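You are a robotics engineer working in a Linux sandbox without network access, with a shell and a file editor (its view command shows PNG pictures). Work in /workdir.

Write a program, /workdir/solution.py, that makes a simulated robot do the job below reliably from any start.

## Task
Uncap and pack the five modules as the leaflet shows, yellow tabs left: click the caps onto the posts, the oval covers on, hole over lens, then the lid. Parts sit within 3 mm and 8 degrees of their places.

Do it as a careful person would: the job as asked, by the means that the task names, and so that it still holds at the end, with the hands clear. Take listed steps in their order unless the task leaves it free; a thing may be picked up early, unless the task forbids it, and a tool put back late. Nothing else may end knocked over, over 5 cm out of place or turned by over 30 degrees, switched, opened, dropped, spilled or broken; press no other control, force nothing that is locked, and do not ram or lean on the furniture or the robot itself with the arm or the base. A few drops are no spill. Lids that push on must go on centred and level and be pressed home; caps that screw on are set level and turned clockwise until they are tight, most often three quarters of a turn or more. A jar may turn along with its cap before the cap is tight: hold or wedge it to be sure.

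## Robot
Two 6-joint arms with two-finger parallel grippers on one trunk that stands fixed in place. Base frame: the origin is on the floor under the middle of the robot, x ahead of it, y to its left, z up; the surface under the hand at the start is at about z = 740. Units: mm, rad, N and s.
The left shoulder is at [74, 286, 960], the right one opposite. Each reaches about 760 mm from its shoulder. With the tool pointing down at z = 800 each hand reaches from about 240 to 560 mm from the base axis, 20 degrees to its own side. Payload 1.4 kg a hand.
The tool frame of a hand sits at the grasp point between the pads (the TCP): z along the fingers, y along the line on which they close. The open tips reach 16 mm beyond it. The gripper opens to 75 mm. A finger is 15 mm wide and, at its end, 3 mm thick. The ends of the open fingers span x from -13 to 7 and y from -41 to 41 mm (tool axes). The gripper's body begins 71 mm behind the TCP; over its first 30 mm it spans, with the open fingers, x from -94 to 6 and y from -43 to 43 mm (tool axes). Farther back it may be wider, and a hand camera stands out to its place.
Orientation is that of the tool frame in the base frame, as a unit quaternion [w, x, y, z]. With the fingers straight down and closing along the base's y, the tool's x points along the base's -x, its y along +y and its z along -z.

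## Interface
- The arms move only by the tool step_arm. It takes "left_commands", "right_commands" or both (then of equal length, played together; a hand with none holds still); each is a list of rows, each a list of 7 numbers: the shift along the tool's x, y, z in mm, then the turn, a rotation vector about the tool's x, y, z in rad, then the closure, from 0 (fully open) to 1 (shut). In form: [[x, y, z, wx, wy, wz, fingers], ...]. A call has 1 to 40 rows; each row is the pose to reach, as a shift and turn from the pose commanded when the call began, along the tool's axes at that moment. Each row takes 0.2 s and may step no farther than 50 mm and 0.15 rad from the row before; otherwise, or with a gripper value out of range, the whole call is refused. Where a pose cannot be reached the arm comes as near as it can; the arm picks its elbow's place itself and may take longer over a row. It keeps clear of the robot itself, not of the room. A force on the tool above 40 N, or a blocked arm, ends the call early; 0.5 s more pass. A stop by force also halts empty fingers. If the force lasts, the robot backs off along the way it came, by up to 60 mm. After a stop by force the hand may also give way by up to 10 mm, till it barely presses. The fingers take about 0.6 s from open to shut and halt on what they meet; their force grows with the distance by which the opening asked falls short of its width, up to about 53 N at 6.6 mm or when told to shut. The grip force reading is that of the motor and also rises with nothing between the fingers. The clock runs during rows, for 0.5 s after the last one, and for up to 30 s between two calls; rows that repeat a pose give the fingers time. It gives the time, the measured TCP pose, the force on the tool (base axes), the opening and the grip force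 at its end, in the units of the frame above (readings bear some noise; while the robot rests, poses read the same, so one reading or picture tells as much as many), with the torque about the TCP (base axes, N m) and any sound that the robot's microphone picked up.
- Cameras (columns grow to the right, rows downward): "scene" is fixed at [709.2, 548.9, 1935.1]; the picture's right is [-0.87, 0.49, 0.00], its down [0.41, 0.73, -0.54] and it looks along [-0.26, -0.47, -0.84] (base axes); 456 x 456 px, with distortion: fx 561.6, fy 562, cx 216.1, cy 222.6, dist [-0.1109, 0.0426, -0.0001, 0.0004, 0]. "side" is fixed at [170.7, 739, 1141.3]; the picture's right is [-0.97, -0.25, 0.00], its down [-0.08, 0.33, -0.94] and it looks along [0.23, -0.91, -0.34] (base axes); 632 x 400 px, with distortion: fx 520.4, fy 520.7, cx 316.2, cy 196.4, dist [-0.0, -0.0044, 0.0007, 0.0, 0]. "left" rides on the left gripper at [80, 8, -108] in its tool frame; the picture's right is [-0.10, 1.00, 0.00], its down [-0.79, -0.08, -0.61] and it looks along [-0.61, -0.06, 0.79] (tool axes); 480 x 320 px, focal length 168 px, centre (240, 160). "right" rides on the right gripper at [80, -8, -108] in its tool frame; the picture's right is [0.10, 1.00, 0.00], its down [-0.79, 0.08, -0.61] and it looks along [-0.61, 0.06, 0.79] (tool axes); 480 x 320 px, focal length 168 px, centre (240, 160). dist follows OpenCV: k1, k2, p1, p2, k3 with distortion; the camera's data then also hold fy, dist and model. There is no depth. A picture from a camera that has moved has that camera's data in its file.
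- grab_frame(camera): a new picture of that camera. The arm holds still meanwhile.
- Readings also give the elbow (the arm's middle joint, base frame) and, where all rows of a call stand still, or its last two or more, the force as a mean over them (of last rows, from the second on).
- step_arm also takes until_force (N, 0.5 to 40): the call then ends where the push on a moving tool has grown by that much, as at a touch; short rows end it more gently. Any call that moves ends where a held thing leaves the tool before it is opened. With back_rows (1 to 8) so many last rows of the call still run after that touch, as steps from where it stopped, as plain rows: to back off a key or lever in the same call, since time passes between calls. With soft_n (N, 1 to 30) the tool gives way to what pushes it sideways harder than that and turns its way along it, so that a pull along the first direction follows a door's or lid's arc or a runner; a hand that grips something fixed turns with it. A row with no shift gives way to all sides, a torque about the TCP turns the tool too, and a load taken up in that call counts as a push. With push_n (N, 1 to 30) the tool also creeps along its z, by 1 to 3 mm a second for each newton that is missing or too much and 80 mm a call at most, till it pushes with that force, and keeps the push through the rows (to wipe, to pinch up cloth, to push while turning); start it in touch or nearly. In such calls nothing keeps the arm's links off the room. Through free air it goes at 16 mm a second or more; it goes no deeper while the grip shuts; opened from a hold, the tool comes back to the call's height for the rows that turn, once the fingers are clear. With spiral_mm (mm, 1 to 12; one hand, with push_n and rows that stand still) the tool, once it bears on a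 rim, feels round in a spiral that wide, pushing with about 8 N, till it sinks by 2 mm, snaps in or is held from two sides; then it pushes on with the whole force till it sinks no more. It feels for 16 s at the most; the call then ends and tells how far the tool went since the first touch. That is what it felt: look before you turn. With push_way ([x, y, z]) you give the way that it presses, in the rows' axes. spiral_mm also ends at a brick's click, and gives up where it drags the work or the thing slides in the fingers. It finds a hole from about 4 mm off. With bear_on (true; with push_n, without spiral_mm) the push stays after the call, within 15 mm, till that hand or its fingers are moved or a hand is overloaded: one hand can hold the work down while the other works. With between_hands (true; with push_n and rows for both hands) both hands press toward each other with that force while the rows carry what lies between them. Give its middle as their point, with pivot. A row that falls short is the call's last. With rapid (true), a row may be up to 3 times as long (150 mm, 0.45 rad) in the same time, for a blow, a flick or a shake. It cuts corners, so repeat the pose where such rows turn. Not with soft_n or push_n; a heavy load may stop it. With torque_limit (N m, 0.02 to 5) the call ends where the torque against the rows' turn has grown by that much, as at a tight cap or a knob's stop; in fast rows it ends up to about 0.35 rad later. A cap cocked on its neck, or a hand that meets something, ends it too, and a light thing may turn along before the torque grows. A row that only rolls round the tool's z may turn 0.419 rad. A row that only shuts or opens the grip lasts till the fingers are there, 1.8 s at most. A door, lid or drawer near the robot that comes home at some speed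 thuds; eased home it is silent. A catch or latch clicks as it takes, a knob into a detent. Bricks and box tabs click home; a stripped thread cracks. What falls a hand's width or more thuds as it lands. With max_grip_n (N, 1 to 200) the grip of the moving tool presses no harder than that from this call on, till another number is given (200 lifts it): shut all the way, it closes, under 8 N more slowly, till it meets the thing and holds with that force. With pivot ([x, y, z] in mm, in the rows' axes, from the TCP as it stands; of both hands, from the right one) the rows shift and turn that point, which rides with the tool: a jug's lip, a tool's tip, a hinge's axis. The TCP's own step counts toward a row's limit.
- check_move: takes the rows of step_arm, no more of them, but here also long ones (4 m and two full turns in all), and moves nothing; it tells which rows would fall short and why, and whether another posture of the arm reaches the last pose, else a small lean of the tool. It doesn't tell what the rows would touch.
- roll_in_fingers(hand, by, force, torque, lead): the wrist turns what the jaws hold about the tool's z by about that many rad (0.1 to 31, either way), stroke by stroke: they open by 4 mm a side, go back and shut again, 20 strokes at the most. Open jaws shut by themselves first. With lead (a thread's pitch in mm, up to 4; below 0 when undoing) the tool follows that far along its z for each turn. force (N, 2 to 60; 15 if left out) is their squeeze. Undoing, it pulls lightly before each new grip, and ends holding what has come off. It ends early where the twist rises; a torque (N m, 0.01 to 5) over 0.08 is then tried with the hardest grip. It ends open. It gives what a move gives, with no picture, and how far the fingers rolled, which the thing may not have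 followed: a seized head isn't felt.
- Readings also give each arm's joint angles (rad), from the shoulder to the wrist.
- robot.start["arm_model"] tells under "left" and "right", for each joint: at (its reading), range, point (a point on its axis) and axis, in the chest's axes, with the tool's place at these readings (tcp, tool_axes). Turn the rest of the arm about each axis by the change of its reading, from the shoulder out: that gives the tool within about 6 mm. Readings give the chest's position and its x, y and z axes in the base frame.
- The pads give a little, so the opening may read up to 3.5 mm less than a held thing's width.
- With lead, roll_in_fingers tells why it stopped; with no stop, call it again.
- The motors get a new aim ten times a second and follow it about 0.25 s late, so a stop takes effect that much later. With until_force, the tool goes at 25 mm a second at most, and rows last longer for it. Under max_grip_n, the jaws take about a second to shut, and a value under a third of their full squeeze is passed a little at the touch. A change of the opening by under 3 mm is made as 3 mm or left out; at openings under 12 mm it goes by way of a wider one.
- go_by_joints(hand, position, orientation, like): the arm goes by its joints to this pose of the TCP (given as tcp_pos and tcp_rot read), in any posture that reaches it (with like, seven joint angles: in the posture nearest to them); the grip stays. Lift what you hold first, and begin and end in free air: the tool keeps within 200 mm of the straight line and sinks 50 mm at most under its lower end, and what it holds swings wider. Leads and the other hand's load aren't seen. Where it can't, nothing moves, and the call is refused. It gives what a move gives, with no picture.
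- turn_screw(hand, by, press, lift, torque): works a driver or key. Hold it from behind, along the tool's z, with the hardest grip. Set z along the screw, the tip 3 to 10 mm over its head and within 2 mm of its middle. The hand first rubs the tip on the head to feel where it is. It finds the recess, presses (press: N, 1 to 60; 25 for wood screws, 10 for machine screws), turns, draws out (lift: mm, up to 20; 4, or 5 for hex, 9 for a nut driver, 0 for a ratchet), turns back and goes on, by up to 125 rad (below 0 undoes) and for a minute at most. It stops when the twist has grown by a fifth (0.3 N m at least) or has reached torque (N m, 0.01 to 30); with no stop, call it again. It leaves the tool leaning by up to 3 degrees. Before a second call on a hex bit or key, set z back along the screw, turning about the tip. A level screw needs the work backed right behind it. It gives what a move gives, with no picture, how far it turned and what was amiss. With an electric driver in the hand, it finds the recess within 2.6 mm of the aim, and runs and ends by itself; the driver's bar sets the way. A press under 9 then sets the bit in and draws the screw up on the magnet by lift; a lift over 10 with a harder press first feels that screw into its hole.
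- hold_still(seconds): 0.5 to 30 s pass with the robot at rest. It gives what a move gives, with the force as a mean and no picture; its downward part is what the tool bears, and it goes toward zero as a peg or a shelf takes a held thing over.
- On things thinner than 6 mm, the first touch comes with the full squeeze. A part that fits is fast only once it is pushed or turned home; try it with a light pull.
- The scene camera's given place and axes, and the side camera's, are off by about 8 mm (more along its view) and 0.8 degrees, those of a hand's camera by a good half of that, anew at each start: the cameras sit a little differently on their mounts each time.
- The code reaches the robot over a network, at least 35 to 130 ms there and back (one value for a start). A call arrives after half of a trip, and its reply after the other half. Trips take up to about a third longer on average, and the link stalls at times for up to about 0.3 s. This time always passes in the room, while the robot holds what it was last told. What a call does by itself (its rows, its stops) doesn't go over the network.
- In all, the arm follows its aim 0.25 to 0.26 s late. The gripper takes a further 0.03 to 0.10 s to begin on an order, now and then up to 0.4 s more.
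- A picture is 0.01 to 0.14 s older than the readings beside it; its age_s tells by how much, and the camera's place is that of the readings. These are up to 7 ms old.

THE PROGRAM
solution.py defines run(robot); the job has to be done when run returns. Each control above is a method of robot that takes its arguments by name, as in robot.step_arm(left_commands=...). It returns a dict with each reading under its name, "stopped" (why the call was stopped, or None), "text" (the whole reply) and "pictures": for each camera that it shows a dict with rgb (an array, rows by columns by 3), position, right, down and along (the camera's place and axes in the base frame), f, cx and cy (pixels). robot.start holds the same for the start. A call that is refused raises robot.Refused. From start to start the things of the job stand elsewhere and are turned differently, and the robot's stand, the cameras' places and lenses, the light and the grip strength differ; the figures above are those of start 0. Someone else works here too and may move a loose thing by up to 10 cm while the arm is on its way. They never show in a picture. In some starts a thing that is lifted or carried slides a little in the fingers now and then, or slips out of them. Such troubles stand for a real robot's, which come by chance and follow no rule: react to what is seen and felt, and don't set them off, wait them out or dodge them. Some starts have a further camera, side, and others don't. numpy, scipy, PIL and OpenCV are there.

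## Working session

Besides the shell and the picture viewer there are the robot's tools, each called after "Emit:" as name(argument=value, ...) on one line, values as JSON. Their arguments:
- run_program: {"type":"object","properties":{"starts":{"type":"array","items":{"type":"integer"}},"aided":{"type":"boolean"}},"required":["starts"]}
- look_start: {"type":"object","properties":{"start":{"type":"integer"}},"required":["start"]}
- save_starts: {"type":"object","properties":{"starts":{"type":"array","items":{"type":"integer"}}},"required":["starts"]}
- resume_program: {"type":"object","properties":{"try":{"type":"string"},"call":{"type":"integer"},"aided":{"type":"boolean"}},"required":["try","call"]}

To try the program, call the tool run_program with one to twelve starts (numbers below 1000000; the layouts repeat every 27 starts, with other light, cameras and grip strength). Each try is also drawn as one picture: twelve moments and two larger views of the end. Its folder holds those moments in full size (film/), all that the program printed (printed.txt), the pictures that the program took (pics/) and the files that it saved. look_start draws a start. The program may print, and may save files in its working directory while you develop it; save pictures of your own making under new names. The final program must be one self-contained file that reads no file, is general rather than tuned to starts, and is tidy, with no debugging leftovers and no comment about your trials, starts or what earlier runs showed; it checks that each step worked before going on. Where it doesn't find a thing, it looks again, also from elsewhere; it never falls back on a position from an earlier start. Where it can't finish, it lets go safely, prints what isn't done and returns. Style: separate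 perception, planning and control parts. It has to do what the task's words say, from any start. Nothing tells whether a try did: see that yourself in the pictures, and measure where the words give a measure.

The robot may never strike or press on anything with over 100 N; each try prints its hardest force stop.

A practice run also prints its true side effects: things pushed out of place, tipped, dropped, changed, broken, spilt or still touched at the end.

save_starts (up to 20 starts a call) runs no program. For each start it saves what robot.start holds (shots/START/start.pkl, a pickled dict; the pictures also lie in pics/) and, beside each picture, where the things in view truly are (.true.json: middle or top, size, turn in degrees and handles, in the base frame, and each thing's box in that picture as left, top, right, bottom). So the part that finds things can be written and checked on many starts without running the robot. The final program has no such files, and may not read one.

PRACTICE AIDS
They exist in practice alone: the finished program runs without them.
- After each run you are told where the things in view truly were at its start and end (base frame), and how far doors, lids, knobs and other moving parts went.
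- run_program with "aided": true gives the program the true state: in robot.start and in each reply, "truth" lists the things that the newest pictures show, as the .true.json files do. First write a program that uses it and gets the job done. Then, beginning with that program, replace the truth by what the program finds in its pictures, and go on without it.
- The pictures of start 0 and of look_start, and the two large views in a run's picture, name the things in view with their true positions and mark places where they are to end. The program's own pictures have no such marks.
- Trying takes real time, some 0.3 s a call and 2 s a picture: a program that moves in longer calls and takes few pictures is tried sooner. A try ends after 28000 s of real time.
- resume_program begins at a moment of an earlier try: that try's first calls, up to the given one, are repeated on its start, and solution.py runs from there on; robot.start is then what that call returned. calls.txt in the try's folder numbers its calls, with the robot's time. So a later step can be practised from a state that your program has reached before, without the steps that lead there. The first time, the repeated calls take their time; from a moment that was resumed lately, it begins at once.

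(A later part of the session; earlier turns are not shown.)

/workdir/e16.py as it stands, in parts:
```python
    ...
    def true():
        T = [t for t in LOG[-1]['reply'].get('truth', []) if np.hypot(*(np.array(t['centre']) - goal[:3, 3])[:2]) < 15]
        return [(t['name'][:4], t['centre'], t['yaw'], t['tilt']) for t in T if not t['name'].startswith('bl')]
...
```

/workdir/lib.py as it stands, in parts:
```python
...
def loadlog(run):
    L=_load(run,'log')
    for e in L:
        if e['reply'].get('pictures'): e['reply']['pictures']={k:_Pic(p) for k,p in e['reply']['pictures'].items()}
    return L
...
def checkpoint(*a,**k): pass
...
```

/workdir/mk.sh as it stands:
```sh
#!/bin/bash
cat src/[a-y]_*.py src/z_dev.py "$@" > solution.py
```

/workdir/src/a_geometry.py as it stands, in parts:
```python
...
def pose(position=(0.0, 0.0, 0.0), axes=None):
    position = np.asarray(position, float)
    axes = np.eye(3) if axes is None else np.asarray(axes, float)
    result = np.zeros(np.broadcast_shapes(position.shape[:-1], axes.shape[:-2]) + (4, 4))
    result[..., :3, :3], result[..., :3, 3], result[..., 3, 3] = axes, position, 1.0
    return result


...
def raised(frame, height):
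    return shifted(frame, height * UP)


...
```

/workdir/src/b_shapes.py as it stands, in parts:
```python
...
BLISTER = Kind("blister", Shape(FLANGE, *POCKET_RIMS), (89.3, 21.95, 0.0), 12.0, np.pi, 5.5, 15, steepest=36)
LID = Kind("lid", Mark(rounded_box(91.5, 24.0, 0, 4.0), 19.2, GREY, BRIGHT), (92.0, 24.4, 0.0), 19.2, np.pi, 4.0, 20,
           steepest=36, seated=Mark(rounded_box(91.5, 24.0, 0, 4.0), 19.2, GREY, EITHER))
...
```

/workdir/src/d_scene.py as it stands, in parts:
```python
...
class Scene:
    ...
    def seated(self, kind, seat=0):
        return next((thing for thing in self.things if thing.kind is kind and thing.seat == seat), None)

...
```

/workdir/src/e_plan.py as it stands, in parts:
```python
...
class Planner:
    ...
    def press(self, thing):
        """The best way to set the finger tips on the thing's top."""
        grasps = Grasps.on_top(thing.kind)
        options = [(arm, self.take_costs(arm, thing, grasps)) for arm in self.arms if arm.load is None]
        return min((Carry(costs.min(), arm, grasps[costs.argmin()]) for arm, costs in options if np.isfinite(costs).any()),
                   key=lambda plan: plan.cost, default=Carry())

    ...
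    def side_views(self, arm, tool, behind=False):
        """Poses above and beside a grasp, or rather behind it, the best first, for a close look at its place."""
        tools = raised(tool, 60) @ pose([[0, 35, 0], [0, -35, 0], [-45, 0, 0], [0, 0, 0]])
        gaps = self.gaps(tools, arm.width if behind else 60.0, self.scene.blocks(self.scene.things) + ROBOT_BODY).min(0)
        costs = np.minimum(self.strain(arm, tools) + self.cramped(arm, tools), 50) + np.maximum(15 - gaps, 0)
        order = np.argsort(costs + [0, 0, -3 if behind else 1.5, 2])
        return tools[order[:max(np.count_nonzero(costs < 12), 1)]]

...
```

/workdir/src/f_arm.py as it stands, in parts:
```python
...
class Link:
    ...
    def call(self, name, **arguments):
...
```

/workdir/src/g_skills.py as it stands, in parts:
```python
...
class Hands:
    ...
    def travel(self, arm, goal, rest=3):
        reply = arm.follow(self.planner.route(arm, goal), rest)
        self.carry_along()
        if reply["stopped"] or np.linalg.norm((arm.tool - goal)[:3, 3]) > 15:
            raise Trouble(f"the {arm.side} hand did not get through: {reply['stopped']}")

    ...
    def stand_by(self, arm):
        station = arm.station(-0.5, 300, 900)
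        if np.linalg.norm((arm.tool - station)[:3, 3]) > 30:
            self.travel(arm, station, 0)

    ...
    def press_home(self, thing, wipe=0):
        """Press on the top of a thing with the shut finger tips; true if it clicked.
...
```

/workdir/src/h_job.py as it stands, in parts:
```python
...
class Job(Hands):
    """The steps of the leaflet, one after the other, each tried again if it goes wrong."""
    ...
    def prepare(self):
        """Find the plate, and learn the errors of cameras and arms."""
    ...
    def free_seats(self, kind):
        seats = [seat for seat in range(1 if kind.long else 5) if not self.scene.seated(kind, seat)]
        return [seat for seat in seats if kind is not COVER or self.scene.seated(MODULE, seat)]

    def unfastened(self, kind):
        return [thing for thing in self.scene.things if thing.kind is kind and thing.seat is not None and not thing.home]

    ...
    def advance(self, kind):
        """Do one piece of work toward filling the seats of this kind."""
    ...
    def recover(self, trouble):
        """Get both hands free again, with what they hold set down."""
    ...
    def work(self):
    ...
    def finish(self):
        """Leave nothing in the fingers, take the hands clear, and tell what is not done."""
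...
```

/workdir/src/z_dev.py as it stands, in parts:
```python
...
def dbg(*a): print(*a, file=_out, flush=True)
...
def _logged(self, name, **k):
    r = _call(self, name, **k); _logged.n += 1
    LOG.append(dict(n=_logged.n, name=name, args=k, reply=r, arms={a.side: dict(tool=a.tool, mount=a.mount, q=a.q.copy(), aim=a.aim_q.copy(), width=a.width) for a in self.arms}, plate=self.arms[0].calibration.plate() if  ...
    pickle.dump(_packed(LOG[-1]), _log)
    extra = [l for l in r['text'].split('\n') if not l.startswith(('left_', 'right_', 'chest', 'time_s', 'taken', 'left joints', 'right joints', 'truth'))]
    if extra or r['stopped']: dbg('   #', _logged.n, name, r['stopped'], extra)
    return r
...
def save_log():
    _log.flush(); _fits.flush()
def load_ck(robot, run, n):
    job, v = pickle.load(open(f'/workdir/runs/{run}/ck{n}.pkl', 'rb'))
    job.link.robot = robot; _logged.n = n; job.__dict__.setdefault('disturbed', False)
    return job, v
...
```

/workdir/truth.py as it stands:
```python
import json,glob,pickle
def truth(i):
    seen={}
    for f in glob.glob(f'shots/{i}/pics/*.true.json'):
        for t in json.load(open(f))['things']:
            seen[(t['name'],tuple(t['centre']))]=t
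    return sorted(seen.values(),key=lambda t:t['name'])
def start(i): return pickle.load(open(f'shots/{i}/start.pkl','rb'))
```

```bash
cd /workdir; cat lib.py | head -60; sed -n 140,175p src/h_job.py; grep -n "def press_home" -A32 src/g_skills.py
```

```text
import glob,pickle
for _f in sorted(glob.glob('/workdir/src/[a-y]_*.py')): exec(compile(open(_f).read(),_f,'exec'))
np.set_printoptions(precision=2,suppress=True,linewidth=170)
from truth import *; from mont import mont
class _Pic(dict):
    def __getitem__(s,k):
        v=dict.__getitem__(s,k)
        return cv2.imdecode(np.frombuffer(v,np.uint8),1) if isinstance(v,bytes) else v
def _load(run,name):
    p=sorted(glob.glob(f'/workdir/runs/{run}/{name}.pk?')+glob.glob(f'/workdir/runs/{run}*/{name}.pk?'),key=len)[0]; f=open(p,'rb')
    if p.endswith('l'): return pickle.load(f)
    out=[]
    try:
        while 1: out.append(pickle.load(f))
    except (EOFError,pickle.UnpicklingError): return out
def loadlog(run):
    L=_load(run,'log')
    for e in L:
        if e['reply'].get('pictures'): e['reply']['pictures']={k:_Pic(p) for k,p in e['reply']['pictures'].items()}
    return L
def logshot(e):
    (side,pic),=e['reply']['pictures'].items()
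    if side not in e['arms']: return Shot(pic)
    a=e['arms'][side]; return Shot(pic,a['tool']@a['mount']).masked([apply(a['tool'],h) for h in gripper_hulls(a['width'])])
def crop(shot,centre,half=40,s=5,shapes=(),gamma=1.0):
    c=np.round(centre).astype(int); hx,hy=(half,half) if np.isscalar(half) else half
    im=cv2.getRectSubPix(shot.rgb,(2*hx+1,2*hy+1),(float(c[0]),float(c[1])))
    im=cv2.resize(255*(im/255)**gamma,None,fx=s,fy=s,interpolation=cv2.INTER_CUBIC).clip(0,255).astype(np.uint8)[...,::-1].copy()
    for k,(shape,T) in enumerate(shapes):
        P,t,_,_=shape.edges(apply(inverse(T),shot.eye)); uv=shot.edge_pixels(T,P,t)[0]
        for u in uv[shot.sees(uv)]: cv2.circle(im,tuple((((u-c+[hx,hy]+.5)*s-.5)*16).clip(-1e5,1e5).astype(int)),16,[(0,255,0),(255,0,255),(255,255,0)][k%3],-1,cv2.LINE_AA,4)
    return im
def shape_ba(make,p,ps,views,iters=4,reach=(3,2,1.5,1.5),faint=5,verbose=True):
    """views: list of [shot,pose,spread,expected]"""
    p=np.array(p,float); p0=p.copy(); ps=np.array(ps,float)
    for it in range(iters):
        sh0=make(p); shs=[make(p+1e-3*np.eye(len(p))[k]) for k in range(len(p))]
        H=np.diag(1/ps**2); g=(p-p0)/ps**2; allr=[]; shares=[]
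        for v in views:
            shot,T,sp,ex=v[:4]; f=fit_shape(shot,sh0,T,sp,ex,reaches=(reach[min(it,len(reach)-1)],1.5),faintest=faint); v[1]=T=f.pose; shares.append(f.share)
            eye=apply(inverse(T),shot.eye); P,t,ch,po=sh0.edges(eye); uv,n,_=shot.edge_pixels(T,P,t); seen=shot.sees(uv)
            off=np.zeros(len(uv)); h=np.zeros(len(uv))
            for k in np.unique(ch[seen]):
                m=seen&(ch==k); off[m],h[m]=find_edges(shot.channels[k],uv[m],n[m],reach[min(it,len(reach)-1)],po[m])
            w=(h>faint)*np.minimum(1,h/(3*faint))/(1+(off/.8)**2)**2/.4**2
            Js=[]
            for s in shs:
                Q=s.edges(eye)[0]; d=((shot.project(apply(T,Q))-uv)*n).sum(1)/1e-3 if len(Q)==len(P) else np.zeros(len(P)); Js.append(np.where(abs(d)<20,d,0))
            Js=np.array(Js).T
            Jp=np.array([((shot.project(apply(T@step_pose(1e-4*e),P))-uv)*n).sum(1)/1e-4 for e in np.eye(6)]).T
            A=Jp.T@(Jp*w[:,None])+np.diag(1/np.square(sp)); B=Js.T@(Jp*w[:,None]); gp=Jp.T@(w*-off)+pose_step(inverse(ex)@T)/np.square(sp)
            H=H+Js.T@(Js*w[:,None])-B@np.linalg.solve(A,B.T); g=g+Js.T@(w*-off)-B@np.linalg.solve(A,gp); allr.append(off[h>faint])
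        p=p-np.linalg.solve(H,g)
        if verbose and it in(0,iters-1): print(it,p,'mad %.2f share %.2f'%(1.48*np.median(abs(np.concatenate(allr))),np.mean(shares)))
    if verbose: print('  sd',np.sqrt(np.diag(np.linalg.inv(H))))
    return p
def show_views(views,shape,n=24,half=30,s=4,cols=6,gamma=.6,out='v/a.png',step=1):
    mont([crop(v[0],v[0].project(apply(v[1],shape.corners.mean(0))),half,s,[(shape,v[1])],gamma) for v in views[::step][:n]],cols,out)
def last_pics(run,n=6,cols=2,s=1.5,skip=0,box=None,gamma=1.,out='v/a.png'):
    P=[e for e in loadlog(run) if e['name']=='grab_frame']; P=P[len(P)-n-skip:len(P)-skip]; ims=[]
        self.let_go(arm)
        thing.pose, thing.seat, thing.home = self.scene.seat_pose(kind, seat), seat, self.link.clicks > clicks
        self.move(arm, raised(arm.tool, 25), 60, 0)
        thing.home = self.link.clicks > clicks
        checkpoint(self, arm=arm.side)  # DEV
        if kind in (BLISTER, MODULE):
            self.check_seat(arm, thing)
            thing.home = True

    def close_pack(self, arm, goal):
        """Let the lid slip over the blister by its own weight."""
        lid, seating, clicks = arm.load, SEATINGS[LID], self.link.clicks
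        self.measure_lid(arm)
        self.hover(arm, goal, seating.entry + 2.0)
        self.let_go(arm)
        lid.pose, lid.seat = goal, 0
        self.move(arm, raised(arm.tool, 30), 60, 0)
        if self.link.clicks > clicks:       # it has snapped on as it fell, so a press will not be heard
            lid.home = True
            self.press_home(lid)

    def fasten(self, thing):
        """Press a thing that lies in its seat until it clicks; if it will not, it has to be put in anew."""
        thing.presses += 1
        thing.home = self.press_home(thing, (-1, 0, 1)[thing.presses % 3] * (thing.kind is LID))
        if not thing.home and thing.presses % 3 == 0:
            if thing.kind is not COVER:
                thing.seat, thing.propped = None, thing.kind.long
                raise Trouble(f"the {thing.kind.name} does not click home")
            self.check_seat(self.planner.press(thing).arm, thing)
            thing.home = True

    # ---- the steps

    def uncap(self, capped):
        """Pull the cap off between the hands, click it onto a post, and put the bare module by."""
510:    def press_home(self, thing, wipe=0):
511-        """Press on the top of a thing with the shut finger tips; true if it clicked.
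512-
513-        With wipe (1 or -1) the tips first draw it lightly to and fro along its length, for it to drop into place.
514-        """
515-        plan, top = self.planner.press(thing), thing.level
516-        if plan.arm is None:
517-            raise Trouble(f"no hand can press the {thing.kind.name} home")
518-        arm, clicks, point = plan.arm, self.link.clicks, apply(top, thing.kind.height * UP)
519-        self.stand_by(self.planner.other(arm))
520-        arm.closure = 1.0
521-        self.travel(arm, raised(top @ plan.grasp.grips, 14))
522-        self.look(arm)
523-        self.move(arm, top @ plan.grasp.grips, 20)
524-        light = 6.0 * abs(wipe)
525-        for change in [-light * UP] + [wipe * sideways * top[:3, 0] for sideways in (6.0, -14.0, 8.0)] if wipe else ():
526-            self.push(arm, change, point, (0.5, 1.0))
527-        if self.link.clicks == clicks:
528-            self.push(arm, (light - SEATINGS[thing.kind].push) * UP, point)
529-        self.relax(arm)
530-        self.move(arm, raised(arm.tool, 25), 60, 0)
531-        return self.link.clicks > clicks
532-
533-    # ---- from hand to hand
534-
535-    def join(self, holder, kind, shape, squeeze):
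536-        """Let the other hand take hold of the holder's load from the far side, where it shows this shape."""
537-        thing, taker = holder.load, self.planner.other(holder)
538-        place, grasp = self.planner.meeting(holder, Grasps.facing(kind, inverse(holder.load_pose)))
539-        side = -np.sign(grasp.grips[2, 2])
540-        dbg('  meeting', place[:3, 3], place[:3, 2])  # DEV
541-        self.travel(holder, place @ inverse(holder.load_pose))
542-        self.check_load(holder)
```

```bash
cd /workdir; cat > x30.py <<'E'
from lib import *
import sys
for run in sys.argv[1:]:
    L=loadlog(run); out=[]
    for i,e in enumerate(L):
        t=e['reply'].get('truth')
        if not t: continue
        for th in (t if isinstance(t,list) else t.get('things',[])):
            if 'lid' in th.get('name',''):
                out.append((i,e['name'],{k:v for k,v in th.items() if k!='box'}))
    print(run,len(L))
    for o in out[-3:]: print('   ',str(o)[:260])
E
python x30.py 060_start813 060_start816 060_start819 060_start827; tail -12 runs/060_start813/calls.txt
```

```text
060_start813 1063
060_start816 1057
060_start819 1084
    (435, 'step_arm', {'name': 'blister lid', 'centre': [299.0, -240.0, 750.0], 'size': [184.0, 49.0, 20.0], 'yaw': -105.0, 'tilt': 0, 'foot_top_z': [740.0, 759.0]})
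    (436, 'step_arm', {'name': 'blister lid', 'centre': [299.0, -240.0, 750.0], 'size': [184.0, 49.0, 20.0], 'yaw': -105.0, 'tilt': 0, 'foot_top_z': [740.0, 759.0]})
    (437, 'step_arm', {'name': 'blister lid', 'centre': [299.0, -240.0, 750.0], 'size': [184.0, 49.0, 20.0], 'yaw': -105.0, 'tilt': 0, 'foot_top_z': [740.0, 759.0]})
060_start827 1098
1052 1856.0 s step_arm
1053 1860.2 s step_arm
1054 1864.1 s step_arm
1055 1866.4 s step_arm
1056 1866.5 s grab_frame
1057 1868.9 s step_arm
1058 1870.4 s step_arm
1059 1871.8 s step_arm
1060 1873.2 s step_arm
1061 1875.7 s step_arm
1062 1876.9 s step_arm
1063 1881.8 s step_arm
```

```bash
cd /workdir; cat > x31.py <<'E'
from lib import *
import sys,os
from multiprocessing import Pool
def f(d):
    run=os.path.basename(d)
    try: L=loadlog(run)
    except Exception as e: return ''
    out=[]; snaps=[i for i,e in enumerate(L) if 'heard: snap' in str(e['reply'].get('text'))]
    for i,e in enumerate(L):
        t=e['reply'].get('truth')
        if not t or e['name']!='grab_frame': continue
        for th in t:
            if 'lid' in th.get('name','') and th['centre'][2]>755 and th['centre'][2]<780:
                out.append((i,th['centre'],th['tilt'],th['foot_top_z']))
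    return f'{run} {len(L)} snaps {snaps[-1:]} {out[-3:]}' if out else ''
ds=sorted(glob.glob('runs/0[2-6]*'))
with Pool(4) as p:
    for s in p.imap(f,ds):
        if s: print(s[:330])
E
timeout 550 python x31.py
```

```text
(no output)
```

```bash
cd /workdir; ls runs | awk -F_ '{print $1}' | uniq -c | tr '\n' ' '; grep -n "^LID\|^BLISTER" -A6 src/b_shapes.py | cut -c1-170 | head -50; grep -n "def lid_shape" -A25 src/b_shapes.py; grep -n "def seat_pose" -A22 src/d_scene.py
```

```text
      1 003       1 004       2 005       4 006       2 007       1 008       2 009       1 010       1 011       1 012       1 013       4 014       1 015       1 016       1 017       5 018       1 019       1 020       1 021       1 022       3 023       1 024       1 025       1 026       1 027       1 028       1 029       1 030       1 031       1 032       1 033       2 034       1 035       2 036       1 037       2 038       1 039       1 040       4 041       5 042       5 043      10 044       8 045       6 046       1 047       6 048       8 049       1 050       1 051       8 052       1 053       4 054       8 055       8 056       8 057       6 058       4 059      12 060 337:BLISTER = Kind("blister", Shape(FLANGE, *POCKET_RIMS), (89.3, 21.95, 0.0), 12.0, np.pi, 5.5, 15, steepest=36)
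338:LID = Kind("lid", Mark(rounded_box(91.5, 24.0, 0, 4.0), 19.2, GREY, BRIGHT), (92.0, 24.4, 0.0), 19.2, np.pi, 4.0, 20,
339-           steepest=36, seated=Mark(rounded_box(91.5, 24.0, 0, 4.0), 19.2, GREY, EITHER))
340:LID_ENDS = Mark(short_sides(91.5, 20), 19.2, GREY, BRIGHT)
341:LID_LEDGE = Shape(Mark(short_sides(85.7, 16), 5.5, TINT, BRIGHT), Mark(short_sides(90.15, 16), 5.5, TINT, DARK))
342:LID_BODY = stack(rounded_box(92.0, 24.4, 2.0, 1.5), [(1.75, 19.2), (0.45, 18.6), (0, 10), (0, -0.5)])
343:LID_OVER_TRAY = Shape(Solid(LID_BODY, 160, TINT), LID_LEDGE,
344-                      Mark((grid(span(80, 8), [-18.5, 18.5]), grid(np.zeros(21), [-1, 1])), 5.5, TINT, BRIGHT))
345-
346-TRAY_SIZES, TRAY_RIM, TRAY_FLOOR, TRAY_HEIGHT = [(119.5, 109.5), (119.5, 69.5)], 10.5, 8.0, 13.0
347-LEAFLET_HALF, LEAFLET_SLANT = 211.5, 303.0
348-LEAFLET_FACE = pose(axes=rotation([0, -60 * DEG, 0])) @ pose([LEAFLET_SLANT / 2, 0, 0])
349-LEAFLET = Placed(Mark(rounded_box(LEAFLET_SLANT / 2, LEAFLET_HALF, 0, 18.0), 0, GREY, BRIGHT), LEAFLET_FACE)
150:    def seat_pose(self, kind, seat):
151-        if kind is BLISTER:
152-            return self.plate @ NEST
153-        if kind is CAP:
154-            return raised(self.plate @ POSTS[seat], CAP_ON_POST)
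155-        if kind is COVER:
156-            return raised(self.seat_pose(MODULE, seat), COVER_ON_MODULE)
157-        blister = self.seated(BLISTER).level
158-        return raised(blister, LID_ON_BLISTER) if kind is LID else blister @ POCKETS[seat]
159-
160-    # ---- obstacles
161-
162-    def on_bench(self, points, margin):
163-        local = apply(inverse(self.plate), points)[..., :2]
164-        return ((local > BENCH[0] + margin) & (local < BENCH[1] - margin)).all(-1)
165-
166-    def floors(self):
167-        """The level surfaces above the table on which a thing may stand."""
168-        return ([Block(frame, *half, TRAY_FLOOR) for frame, half in self.trays]
169-                + [Block(self.plate @ pose([-41.25, 0, 0]), 68, 119, PLATE_TOP)])
170-
171-    def blister_under(self, place):
172-        return next((thing for thing in self.things if thing.kind is BLISTER
```

```bash
cd /workdir; grep -n "LID_ON_BLISTER\|^SEATINGS" -A0 src/*.py | cut -c1-200; grep -n "^SEATINGS" -A8 src/*.py | cut -c1-200;  python - <<'E'
import json,glob
f=sorted(glob.glob('shots/0/pics/*.true.json'))[0]
d=json.load(open(f)); 
print(type(d)); 
for t in (d if isinstance(d,list) else d.items()): print(str(t)[:200])
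E
ls runs/060_start813/pics | tail -5
```

```text
src/b_shapes.py:299:POCKET_FLOOR, COVER_ON_MODULE, LID_ON_BLISTER = 1.0, 12.0, 5.5
--
src/c_vision.py:209:        points = grid(way * np.arange(low, high, 0.5), span(15, 1.5), [LID_ON_BLISTER]) + shifts[:, None, None] * [1, 0, 0]
--
src/d_scene.py:158:        return raised(blister, LID_ON_BLISTER) if kind is LID else blister @ POCKETS[seat]
--
src/g_skills.py:18:SEATINGS = {BLISTER: Seating(5.0, 1.6, (0.45, 0.45), (50, 110), 4.0), CAP: Seating(9.3, -2.0, (0.7, 0.7), (20, 0), 27.0),
src/g_skills.py:18:SEATINGS = {BLISTER: Seating(5.0, 1.6, (0.45, 0.45), (50, 110), 4.0), CAP: Seating(9.3, -2.0, (0.7, 0.7), (20, 0), 27.0),
src/g_skills.py-19-            MODULE: Seating(11.0, 1.2, (0.7, 0.7), (25, 25), 4.0), COVER: Seating(8.2, 0.4, (0.3, 0.6), (35, 35), 27.0),
src/g_skills.py-20-            LID: Seating(6.5, 1.6, (0.35, 0.35), (20, 160), 19.0)}
src/g_skills.py-21-FEELING = 1.6 * np.array([(0, 0), (0, 0), (1, -1), (-1, -1), (0, 1), (1, 1), (-1, 1), (0, -2), (2, 0), (-2, 0)])
src/g_skills.py-22-
src/g_skills.py-23-
src/g_skills.py-24-class Hands:
src/g_skills.py-25-    """What the two arms can do with the things of the scene."""
src/g_skills.py-26-
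<class 'dict'>
('time_s', 0.0)
('things', [{'name': 'blister strip', 'centre': [306.0, -141.0, 746.0], 'size': [179.0, 44.0, 12.0], 'yaw': -94.0, 'tilt': 0, 'foot_top_z': [740.0, 751.0], 'box': [82, 106, 180, 133]}, {'name': 'sampl
991_right.png
993_right.json
993_right.png
997_right.json
997_right.png
```

```bash
cd /workdir; cat e26.py; cat e21.py; cat src/z_dev.py; sed -n 285,352p src/h_job.py; grep -n "def press" -A26 src/e_plan.py; grep -n "    def push" -A34 src/g_skills.py
```

```text
import traceback, os
def guarded(f):
    try: f()
    except Exception: dbg(traceback.format_exc()); print('EXC', traceback.format_exc()[-200:])
    finally: save_log()
def run(robot):
    job, v = load_ck(robot, '052_start557', 314)
    def body():
        job.recover(Trouble('resumed'))
        mishaps = 0
        while (job.free_seats(CAP) or job.unfastened(CAP) or any(t.kind in TOPPLED for t in job.scene.things) or job.scene.missing()) and mishaps < 5 and _logged.n < 900:
            try: job.advance(CAP if job.free_seats(CAP) else MODULE); checkpoint(job)
            except Trouble as t: mishaps += 1; job.recover(t)
        job.finish(); print('calls', _logged.n, 'cpu %.0f' % time.process_time())
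    guarded(body)
import traceback, os
def only(job, kind, n=1):
    for _ in range(12):
        if not (job.free_seats(kind) or job.unfastened(kind)) or n == 0: return
        try: job.advance(kind); checkpoint(job)
        except Trouble as t: n -= 1; job.recover(t)
def guarded(f):
    try: f()
    except Exception: dbg(traceback.format_exc()); print('EXC', traceback.format_exc()[-200:])
    finally: save_log()
def run(robot):
    job = Job(robot); start = int(os.getcwd().split('start')[-1].split('_')[0])
    def body():
        job.prepare(); checkpoint(job)
        if 270 <= start < 540: only(job, BLISTER, 3); only(job, LID, 1)
        else: job.work()
        job.finish(); print('calls', _logged.n, 'cpu %.0f' % time.process_time())
    guarded(body)


import pickle, time
np.set_printoptions(precision=2, suppress=True, linewidth=170)
import collections as _c
LOG = _c.deque(maxlen=1); _log = open('log.pks', 'wb'); _fits = open('fits.pks', 'wb')
def _packed(e):
    r = e['reply']
    if not r.get('pictures'): return e
    return {**e, 'reply': {**r, 'pictures': {k: {**p, 'rgb': cv2.imencode('.png', p['rgb'], [cv2.IMWRITE_PNG_COMPRESSION, 1])[1].tobytes()} for k, p in r['pictures'].items()}}}
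_out = open('dev.txt', 'w')
def dbg(*a): print(*a, file=_out, flush=True)
_call = Link.call
def _logged(self, name, **k):
    r = _call(self, name, **k); _logged.n += 1
    LOG.append(dict(n=_logged.n, name=name, args=k, reply=r, arms={a.side: dict(tool=a.tool, mount=a.mount, q=a.q.copy(), aim=a.aim_q.copy(), width=a.width) for a in self.arms}, plate=self.arms[0].calibration.plate() if self.arms else None))
    pickle.dump(_packed(LOG[-1]), _log)
    extra = [l for l in r['text'].split('\n') if not l.startswith(('left_', 'right_', 'chest', 'time_s', 'taken', 'left joints', 'right joints', 'truth'))]
    if extra or r['stopped']: dbg('   #', _logged.n, name, r['stopped'], extra)
    return r
_logged.n = 0
Link.call = _logged
_TRUE = {'blister': 'blister strip', 'cap': 'round transport', 'capped module': 'sample', 'module': 'sample', 'cover': 'oval', 'overturned cover': 'oval', 'lid': 'blister lid'}
def show(hands, label, thing, arm=None):
    T = [t for t in LOG[-1]['reply'].get('truth', []) if t['name'].startswith(_TRUE.get(thing.kind.upright.name, '?'))]
    if arm: hands.carry_along()
    text = ''
    if T:
        mid = apply(thing.pose @ thing.kind.rest, [0, 0, {'blister': 6, 'lid': 9.75, 'cap': 5.4, 'cover': 5.15}.get(thing.kind.upright.name, 10)])
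        t = min(T, key=lambda t: np.linalg.norm(mid - t['centre']))
        text = 'err %s yaw %.1f' % ((mid - t['centre']).round(1), wrap(yaw_of(thing.pose) - t.get('yaw', 0) * DEG, thing.kind.period or 1e-9) / DEG)
    dbg('   ', _logged.n, label, thing.kind.name, thing.place.round(1), 'yaw %.0f' % (yaw_of(thing.pose) / DEG), text, 'front %.2f' % thing.front if thing.kind in (MODULE, COVER) else '')
def _kind(name, k=0): return [p for v in (CAP, CAPPED, MODULE, COVER, BLISTER, LID) for p in v.postures if p.name == name][k]
Kind.__reduce__ = lambda self: (_kind, (self.name, [p for p in self.postures if p.name == self.name].index(self)))
def checkpoint(job, **v):
    link = job.link; robot, link.robot = link.robot, None
    pickle.dump((job, v), open('ck%d.pkl' % _logged.n, 'wb')); link.robot = robot; dbg('checkpoint', _logged.n, 'cpu %.0f' % time.process_time())
def restore(robot, run, n):
    import glob
    job, v = pickle.load(open(glob.glob(f'/workdir/runs/{run}*/ck{n}.pkl')[0], 'rb'))
    job.link.robot = robot; _logged.n = n
    return job
import sys as _sys, types as _types
_m = _types.ModuleType('sol'); _sys.modules['sol'] = _m
for _k, _v in list(globals().items()):
    if isinstance(_v, type) and _v.__module__ == __name__: _v.__module__ = 'sol'; setattr(_m, _k, _v)
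_kind.__module__ = 'sol'; _m._kind = _kind
_fit = fit_shape
def fit_shape(shot, shape, start, spread, expected=None, *a, **k):
    f = _fit(shot, shape, start, spread, expected, *a, **k)
    if _sys._getframe(1).f_code.co_name not in ('identify', 'find_mount'):
        pickle.dump(dict(n=_logged.n, camera=shot.camera, hidden=np.packbits(shot.hidden), shape=shape, start=start, spread=spread, expected=expected, pose=f.pose, share=f.share, matched=f.matched, by=_sys._getframe(1).f_code.co_name), _fits)
    return f
def save_log():
    _log.flush(); _fits.flush()
def load_ck(robot, run, n):
    job, v = pickle.load(open(f'/workdir/runs/{run}/ck{n}.pkl', 'rb'))
    job.link.robot = robot; _logged.n = n; job.__dict__.setdefault('disturbed', False)
    return job, v
def pair(near):
    T = LOG[-1]['reply'].get('truth', [])
    c, m = (min((t for t in T if t['name'].startswith(name)), key=lambda t: np.linalg.norm(t['centre'] - near), default=None) for name in ('oval', 'sample'))
    return '?' if not c or not m else 'true %s yaw %d %d tilt %s %s mod %s' % (np.subtract(c['centre'], m['centre']).astype(int), c['yaw'], m['yaw'], c['tilt'], m['tilt'], np.array(m['centre'], int))
def tilt_of(frame):
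    return np.arccos(np.clip(frame[2, 2], -1, 1))
        """Get both hands free again, with what they hold set down."""
        for _ in range(5):
            dbg('TROUBLE', trouble); checkpoint(self)  # DEV
            if isinstance(trouble, Lost):
                self.scene.forget(trouble.thing)
                self.seek(trouble.thing.place)
            try:
                for arm in self.arms:
                    self.rise(arm)
                    self.feel_load(arm)
                for arm in sorted(self.arms, key=lambda arm: arm.from_below):
                    if arm.from_below:
                        self.put_by(self.hand_back(arm))
                    elif arm.load:
                        self.set_down(arm, self.planner.parking(arm))
                return
            except MISHAPS as another:
                dbg('' if isinstance(another, Trouble) else 'CRASH ' + __import__('traceback').format_exc())  # DEV
                trouble = another
        raise trouble

    def undone(self):
        counts = {kind: sum(thing.kind is kind and thing.home for thing in self.scene.things) for kind in self.STEPS}
        return [text if kind.long else f"{5 - counts[kind]} {text}" for kind, text in self.STEPS.items()
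                if counts[kind] < (1 if kind.long else 5)]

    def next_step(self, mishaps):
        """The first step of the leaflet that is still open and can be worked on, or None."""
        steps = [BLISTER]
        if not self.free_seats(BLISTER):
            steps = [kind for kind in self.STEPS if self.free_seats(kind) or self.unfastened(kind)]
        return next((kind for kind in steps if mishaps[kind] <= self.PATIENCE and (kind is not LID or len(steps) == 1)), None)

    def work(self):
        mishaps = collections.Counter()
        for _ in range(160):
            kind = self.next_step(mishaps)
            if kind is None:
                return
            try:
                self.advance(kind)
                checkpoint(self)  # DEV
            except MISHAPS as trouble:
                dbg('' if isinstance(trouble, Trouble) else 'CRASH ' + __import__('traceback').format_exc())  # DEV
                mishaps[kind] += 1
                self.recover(trouble)

    def finish(self):
        """Leave nothing in the fingers, take the hands clear, and tell what is not done."""
        for arm in self.arms:
            with contextlib.suppress(*MISHAPS):
                if arm.load:
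                    self.lay_down(arm)
        for arm in self.arms:
            with contextlib.suppress(*MISHAPS):
                self.stand_by(arm)
        print("Not done: " + ", ".join(self.undone()) if self.undone() else "All five modules are packed.")


def run(robot):
    job = Job(robot)
    try:
        job.prepare()
        job.work()
    except MISHAPS as trouble:
        print(f"Giving up: {trouble}.")
    finally:
        job.finish()
357:    def press(self, thing):
358-        """The best way to set the finger tips on the thing's top."""
359-        grasps = Grasps.on_top(thing.kind)
360-        options = [(arm, self.take_costs(arm, thing, grasps)) for arm in self.arms if arm.load is None]
361-        return min((Carry(costs.min(), arm, grasps[costs.argmin()]) for arm, costs in options if np.isfinite(costs).any()),
362-                   key=lambda plan: plan.cost, default=Carry())
363-
364-    def meeting(self, holder, takes):
365-        """Where in the air the other hand can best take the holder's load: its pose and which grip."""
366-        taker, upright = self.other(holder), inverse(holder.load_pose)[2, 2] < 0
367-        toward = holder.chain.mirror * (1 if upright else -1)
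368-        x, bearing, tilt, spin = grid([340, 380], span(40 * DEG, 10 * DEG), np.arange(55, 110, 7.5) * DEG,
369-                                      np.arange(0, TURN, 10 * DEG)).T
370-        axes = rotation(np.outer(bearing, UP)) @ rotation(np.outer(-toward * tilt, [1, 0, 0])) @ rotation(np.outer(spin, UP))
371-        frames = pose(np.column_stack([x, 0 * x, 870 + 0 * x]), axes)
372-        held = self.strain(holder, frames @ inverse(holder.load_pose))
373-        frames, held = frames[np.isfinite(held)], held[np.isfinite(held)]
374-        back = pose([0, 0, -60 if upright else 60])
375-        total = held[:, None] + takes.costs + np.maximum(self.strain(taker, frames[:, None] @ takes.grips),
376-                                                         self.strain(taker, frames[:, None] @ back @ takes.grips))
377-        place, k = np.unravel_index(np.argsort(total, axis=None)[:200], total.shape)
378-        total, blocks = total[place, k], self.scene.blocks([holder.load]) + [TABLE] + ROBOT_BODY
379-        for grips in (inverse(holder.load_pose), takes.grips[k], back @ takes.grips[k]):
380-            total += 4 * np.maximum(1 - self.gaps(frames[place] @ grips, 45.0, blocks).min(0) / 30, 0) ** 2
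381-        if not len(total) or total.min() > 8:
382-            raise Trouble("the hands find no place to meet")
383-        return frames[place[total.argmin()]], takes[k[total.argmin()]]
334:    def push(self, arm, force, point, shares=(0.3, 0.55, 0.8, 1.0)):
335-        """Push harder and harder; true if something snapped on or popped off."""
336-        base, lead, last, clicks = arm.aim_q, arm.force_lead(force, point), 0.0, self.link.clicks
337-        for share in shares:
338-            aims = base + np.outer([(last + share) / 2, share, share, share], lead)
339-            reply = arm.send(arm.spaced(np.clip(aims, arm.q - arm.BLOCKED, arm.q + arm.BLOCKED)))
340-            last = share
341-            dbg('    push %.0f' % (share * np.linalg.norm(force)), arm.force, arm.tool[:3, 3], arm.width)  # DEV
342-            if self.link.clicks != clicks or reply["stopped"]:
343-                break
344-        return self.link.clicks != clicks
345-
346-    def relax(self, arm):
347-        """Ease off a push, slowly at the end: an arm that springs back would pull at its load."""
348-        arm.send(arm.spaced(arm.q + np.outer(np.linspace(0.9, 0, 9) ** 2, arm.aim_q - arm.q)))
349-        self.carry_along()
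350-
351-    def holding(self, arm, goal, height=0.0):
352-        """The tool's pose with the load this high over its goal."""
353-        return raised(goal @ inverse(arm.load_pose), height)
354-
355-    def lower_onto(self, arm, goal):
356-        """Stand the load on a spot; false if something turns out to lie there."""
357-        thing = arm.load
358-        if not thing.kind.long:
359-            self.travel(arm, self.planner.side_views(arm, self.holding(arm, goal), behind=True)[0])
360-            if self.scene.note_strangers(self.look(arm).masked([thing.hull], 4), goal[:3, 3]):
361-                return False
362-        self.travel(arm, self.holding(arm, goal, 28))
363-        self.feel_load(arm)
364-        with contextlib.suppress(Trouble):
365-            self.check_load(arm)
366-        self.move(arm, self.holding(arm, goal, -3), 25)
367-        self.relax(arm)
368-        dbg('    stands', (thing.pose - goal)[:3, 3])  # DEV
--
459:    def push_in(self, arm, goal):
460-        """Take the load the rest of the way; true if it clicks or is seen to be down."""
461-        thing, force, clicks = arm.load, SEATINGS[arm.load.kind].push, self.link.clicks
462-        self.move(arm, self.holding(arm, goal, -1), 12)
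463-        if self.link.clicks == clicks:
464-            self.push(arm, -force * UP, thing.place, (0.3, 0.5, 0.7, 0.85, 1.0) if force > 5 else (1.0,))
465-        self.relax(arm)
466-        try:
467-            self.check_load(arm)
468-        except Trouble:
469-            if self.link.clicks == clicks:
470-                raise
471-        dbg('    DOWN', thing.kind.name, (pose_step(inverse(goal) @ thing.pose) / [1, 1, 1, DEG, DEG, DEG]).round(1), '%.1f' % (thing.footing - goal[2, 3]), self.link.clicks - clicks)  # DEV
472-        return self.link.clicks > clicks or thing.footing < goal[2, 3] + 0.45 * SEATINGS[thing.kind].entry
473-
474-    def centre(self, arm, goal):
475-        """Hold a covered module just clear in the middle of its pocket: let go under a push, it would flick round."""
476-        with contextlib.suppress(Trouble):
477-            for _ in range(3):
478-                arm.settle(self.holding(arm, goal, 1.0), 0.9, 5)
479-                self.check_load(arm)
480-                dbg('    centred', (pose_step(inverse(goal) @ arm.load.pose) / [1, 1, 1, DEG, DEG, DEG]).round(1))  # DEV
481-                off = inverse(goal) @ arm.load.pose
482-                if np.linalg.norm(off[:2, 3]) < 1.3 and abs(yaw_of(off)) < 2 * DEG:
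483-                    return
484-
485-    def measure_lid(self, arm):
486-        """See exactly how the clear lid sits in the fingers: it shows best before a red tray."""
487-        for tool in self.planner.over_tray(arm):
488-            self.travel(arm, tool)
489-            self.feel_load(arm)
490-            frame = gauge_lid(self.look(arm), arm.load.pose)
491-            if frame is not None:
492-                dbg('    gauged', pose_step(inverse(arm.load.pose) @ frame) / [1, 1, 1, DEG, DEG, DEG])  # DEV
493-                arm.load_pose = inverse(arm.tool) @ frame
```

```bash
cd /workdir; cat > e29.py <<'E'
import traceback, os, copy
def guarded(f):
    try: f()
    except Exception: dbg(traceback.format_exc()); print('EXC', traceback.format_exc()[-200:])
    finally: save_log()
def run(robot):
    job, v = load_ck(robot, '060_start813', 1062)
    lid = job.scene.seated(LID)
    def lid_truth(label):
        for cam in ('scene', 'side', 'left', 'right'):
            try: r = job.link.call('grab_frame', camera=cam)
            except Exception as e: continue
            print(label, cam, [(t['centre'], t['tilt'], t['foot_top_z']) for t in r.get('truth', []) if 'lid' in t['name'] or 'strip' in t['name']])
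    def body():
        for arm in job.arms: job.stand_by(arm)
        lid_truth('before')
        for arm in job.arms:
            for tool in job.planner.side_views(arm, raised(lid.level @ job.planner.press(lid).grasp.grips, 0), behind=True)[:2]:
                job.travel(arm, tool); r = job.link.call('grab_frame', camera=arm.side)
                print('view', arm.side, [(t['centre'], t['tilt'], t['foot_top_z']) for t in r.get('truth', []) if 'lid' in t['name'] or 'strip' in t['name']])
            job.stand_by(arm)
        for d in (60, -60):
            spot = copy.copy(lid); spot.pose = lid.pose @ pose([d, 0, 0])
            job.scene.things[job.scene.things.index(lid)] = spot
            print(d, job.press_home(spot))
            job.scene.things[job.scene.things.index(spot)] = lid
        for arm in job.arms: job.stand_by(arm)
        lid_truth('after')
    guarded(body)
E
./mk.sh e29.py
```

```text
(no output)
```

Emit:
resume_program(try="060_start813", call=1062, aided=true)

```text
start 813: the program ran to its end; ended at 1960 s after 42 calls; force stops 0; side effects: none; picture: runs/061_start813/film.png
truly, at the start (base frame, mm): blister strip middle [239.0, -15.0, 746.0], turned 120.0 degrees; sample module middle [375.0, 360.0, 758.0], turned -58.0 degrees; sample module middle [365.0, 255.0, 758.0], turned -153.0 degrees; sample module middle [310.0, 311.0, 758.0], turned 17.0 degrees; sample module middle [253.0, 366.0, 758.0], turned -113.0 degrees; sample module middle [243.0, 260.0, 758.0], turned 67.0 degrees; round transport cap middle [375.0, 360.0, 765.0], turned -58.0 degrees; oval face cover middle [410.0, -260.0, 753.0], turned -169.0 degrees; round transport cap middle [365.0, 255.0, 765.0], turned -153.0 degrees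; oval face cover middle [402.0, -346.0, 753.0], turned 55.0 degrees; round transport cap middle [310.0, 311.0, 765.0], turned 17.0 degrees; oval face cover middle [471.0, -319.0, 753.0], turned 167.0 degrees; round transport cap middle [253.0, 366.0, 765.0], turned -113.0 degrees; oval face cover middle [305.0, -333.0, 745.0], turned 123.0 degrees; round transport cap middle [243.0, 260.0, 765.0], turned 67.0 degrees; oval face cover middle [460.0, -477.0, 745.0], turned 21.0 degrees
truly, at the end (base frame, mm): blister strip middle [345.0, -21.0, 756.0], turned -90.0 degrees; round transport cap middle [420.0, -65.0, 767.0], turned 157.0 degrees; oval face cover middle [345.0, -54.0, 768.0], turned -90.0 degrees; round transport cap middle [420.0, 25.0, 767.0], turned 115.0 degrees; oval face cover middle [345.0, 13.0, 768.0], turned -89.0 degrees; round transport cap middle [420.0, -20.0, 767.0], turned -118.0 degrees; oval face cover middle [345.0, -21.0, 768.0], turned -89.0 degrees; round transport cap middle [420.0, 70.0, 767.0], turned -135.0 degrees; oval face cover middle [344.0, -88.0, 768.0], turned -88.0 degrees; round transport cap middle [420.0, -110.0, 767.0], turned 154.0 degrees; oval face cover middle [344.0, 46.0, 768.0], turned -89.0 degrees; blister lid middle [345.0, -21.0, 767.0], turned 90.0 degrees; small foam tray middle [310.0, 308.0, 748.0], turned -93.0 degrees; orange plug middle [391.0, 584.0, 746.0], turned -90.0 degrees; orange lead middle [270.0, 615.0, 743.0]; narrow foam tray middle [428.0, -299.0, 748.0], turned -90.0 degrees
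before scene [([346.0, -21.0, 756.0], 0, [750.0, 761.0])]
before side [([346.0, -21.0, 756.0], 0, [750.0, 761.0])]
before left [([346.0, -21.0, 756.0], 0, [750.0, 761.0])]
before right [([346.0, -21.0, 756.0], 0, [750.0, 761.0]), ([346.0, -21.0, 767.0], 0, [757.0, 777.0])]
view left [([346.0, -21.0, 756.0], 0, [750.0, 761.0]), ([346.0, -21.0, 767.0], 0, [757.0, 777.0])]
view left [([346.0, -21.0, 756.0], 0, [750.0, 761.0])]
view right [([346.0, -21.0, 756.0], 0, [750.0, 761.0])]
60 False
-60 False
after scene [([345.0, -21.0, 756.0], 0, [750.0, 761.0])]
after side [([345.0, -21.0, 756.0], 0, [750.0, 761.0])]
after left [([345.0, -21.0, 756.0], 0, [750.0, 761.0])]
after right [([345.0, -21.0, 756.0], 0, [750.0, 761.0]), ([345.0, -21.0, 767.0], 0, [757.0, 777.0])]
```

```bash
cd /workdir; ls runs/060_start819/ck* | sort -V | tail -2;  ls runs/060_start827/ck* | sort -V | tail -2; sed -i "s/'060_start813', 1062/'060_start827', CK/; s/side_views(arm, raised(lid.level @ job.planner.press(lid).grasp.grips, 0), behind=True)\[:2\]/side_views(arm, raised(lid.level @ job.planner.press(lid).grasp.grips, 0), behind=True)[:5]/" e29.py; N=$(ls runs/060_start827/ck* | sort -V | tail -1 | sed 's/.*ck\([0-9]*\).pkl/\1/'); sed -i "s/, CK)/, $N)/" e29.py; grep load_ck e29.py; ./mk.sh e29.py
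```

```text
runs/060_start819/ck1071.pkl
runs/060_start819/ck1081.pkl
runs/060_start827/ck1085.pkl
runs/060_start827/ck1096.pkl
    job, v = load_ck(robot, '060_start827', 1096)
```

Emit:
resume_program(try="060_start827", call=1096, aided=true)

```text
start 827: the program ran to its end; ended at 1981 s after 21 calls; force stops 0; side effects: none; picture: runs/062_start827/film.png
truly, at the start (base frame, mm): blister strip middle [298.0, -241.0, 746.0], turned 85.0 degrees; sample module middle [425.0, 366.0, 758.0], turned -73.0 degrees; sample module middle [390.0, 267.0, 758.0], turned -168.0 degrees; sample module middle [350.0, 334.0, 758.0], turned 2.0 degrees; sample module middle [309.0, 402.0, 758.0], turned -128.0 degrees; sample module middle [273.0, 301.0, 758.0], turned 52.0 degrees; round transport cap middle [425.0, 366.0, 765.0], turned -73.0 degrees; oval face cover middle [429.0, -174.0, 745.0], turned 94.0 degrees; round transport cap middle [390.0, 267.0, 765.0], turned -168.0 degrees; oval face cover middle [440.0, -267.0, 753.0], turned -81.0 degrees; round transport cap middle [350.0, 334.0, 765.0], turned 2.0 degrees; oval face cover middle [593.0, -218.0, 745.0], turned -170.0 degrees; round transport cap middle [309.0, 402.0, 765.0], turned -128.0 degrees; oval face cover middle [521.0, -216.0, 745.0], turned -16.0 degrees; round transport cap middle [273.0, 301.0, 765.0], turned 52.0 degrees; oval face cover middle [430.0, -404.0, 753.0], turned 96.0 degrees
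truly, at the end (base frame, mm): blister strip middle [345.0, 29.0, 756.0], turned 90.0 degrees; sample module middle [343.0, 64.0, 761.0], turned -89.0 degrees; sample module middle [344.0, 96.0, 761.0], turned -94.0 degrees; sample module middle [344.0, 28.0, 761.0], turned -96.0 degrees; sample module middle [343.0, -39.0, 761.0], turned -91.0 degrees; sample module middle [436.0, 348.0, 758.0], turned -25.0 degrees; round transport cap middle [420.0, 120.0, 767.0], turned -131.0 degrees; oval face cover middle [343.0, 64.0, 769.0], turned -90.0 degrees; round transport cap middle [420.0, 75.0, 767.0], turned 114.0 degrees; oval face cover middle [343.0, -39.0, 768.0], turned -90.0 degrees; round transport cap middle [420.0, -60.0, 768.0], turned -149.0 degrees; oval face cover middle [344.0, 96.0, 768.0], turned -93.0 degrees; round transport cap middle [420.0, 30.0, 767.0], turned 106.0 degrees; oval face cover middle [346.0, -5.0, 757.0], turned -90.0 degrees; round transport cap middle [420.0, -15.0, 767.0], turned -117.0 degrees; oval face cover middle [341.0, 32.0, 773.0], turned -70.0 degrees
before scene [([345.0, 29.0, 756.0], 0, [750.0, 761.0])]
before side [([345.0, 29.0, 756.0], 0, [750.0, 761.0])]
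before left [([345.0, 29.0, 756.0], 0, [750.0, 761.0]), ([348.0, 30.0, 774.0], 12, [758.0, 791.0])]
before right [([345.0, 29.0, 756.0], 0, [750.0, 761.0]), ([348.0, 30.0, 774.0], 12, [758.0, 791.0])]
view left [([345.0, 29.0, 756.0], 0, [750.0, 761.0])]
view left [([345.0, 29.0, 756.0], 0, [750.0, 761.0])]
view left [([345.0, 29.0, 756.0], 0, [750.0, 761.0])]
view left [([345.0, 29.0, 756.0], 0, [750.0, 761.0])]
EXC ~~~~~~~~~^^^^^^^^^^^
  File "solution.py", line 2209, in travel
    raise Trouble(f"the {arm.side} hand did not get through: {reply['stopped']}")
sol.Trouble: the right hand did not get through: None
```

```bash
cd /workdir; cat > e30.py <<'E'
import traceback, os
def only(job, kind, n=1):
    for _ in range(12):
        if not (job.free_seats(kind) or job.unfastened(kind)) or n == 0: return
        try: job.advance(kind); checkpoint(job)
        except Trouble as t: n -= 1; job.recover(t)
def guarded(f):
    try: f()
    except Exception: dbg(traceback.format_exc()); print('EXC', traceback.format_exc()[-200:])
    finally: save_log()
def run(robot):
    job = Job(robot); start = int(os.getcwd().split('start')[-1].split('_')[0])
    def lids(r): return [(t['centre'], t['tilt'], t['foot_top_z']) for t in r.get('truth', []) if 'lid' in t['name']]
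    def body():
        job.prepare(); checkpoint(job)
        if 270 <= start < 540: only(job, BLISTER, 3); only(job, LID, 1)
        else: job.work()
        job.finish(); print('calls', _logged.n, 'cpu %.0f' % time.process_time())
        lid = job.scene.seated(LID)
        for arm in job.arms:
            found = lids(job.link.call('grab_frame', camera=arm.side))
            if found: print('lid', found); return
        for arm in job.arms:
            for tool in job.planner.side_views(arm, lid.level @ job.planner.press(lid).grasp.grips, behind=True)[:3]:
                job.travel(arm, tool); found = lids(job.link.call('grab_frame', camera=arm.side))
                if found: print('lid', found); job.stand_by(arm); return
            job.stand_by(arm)
    guarded(body)
E
./mk.sh e30.py
```

```text
(no output)
```

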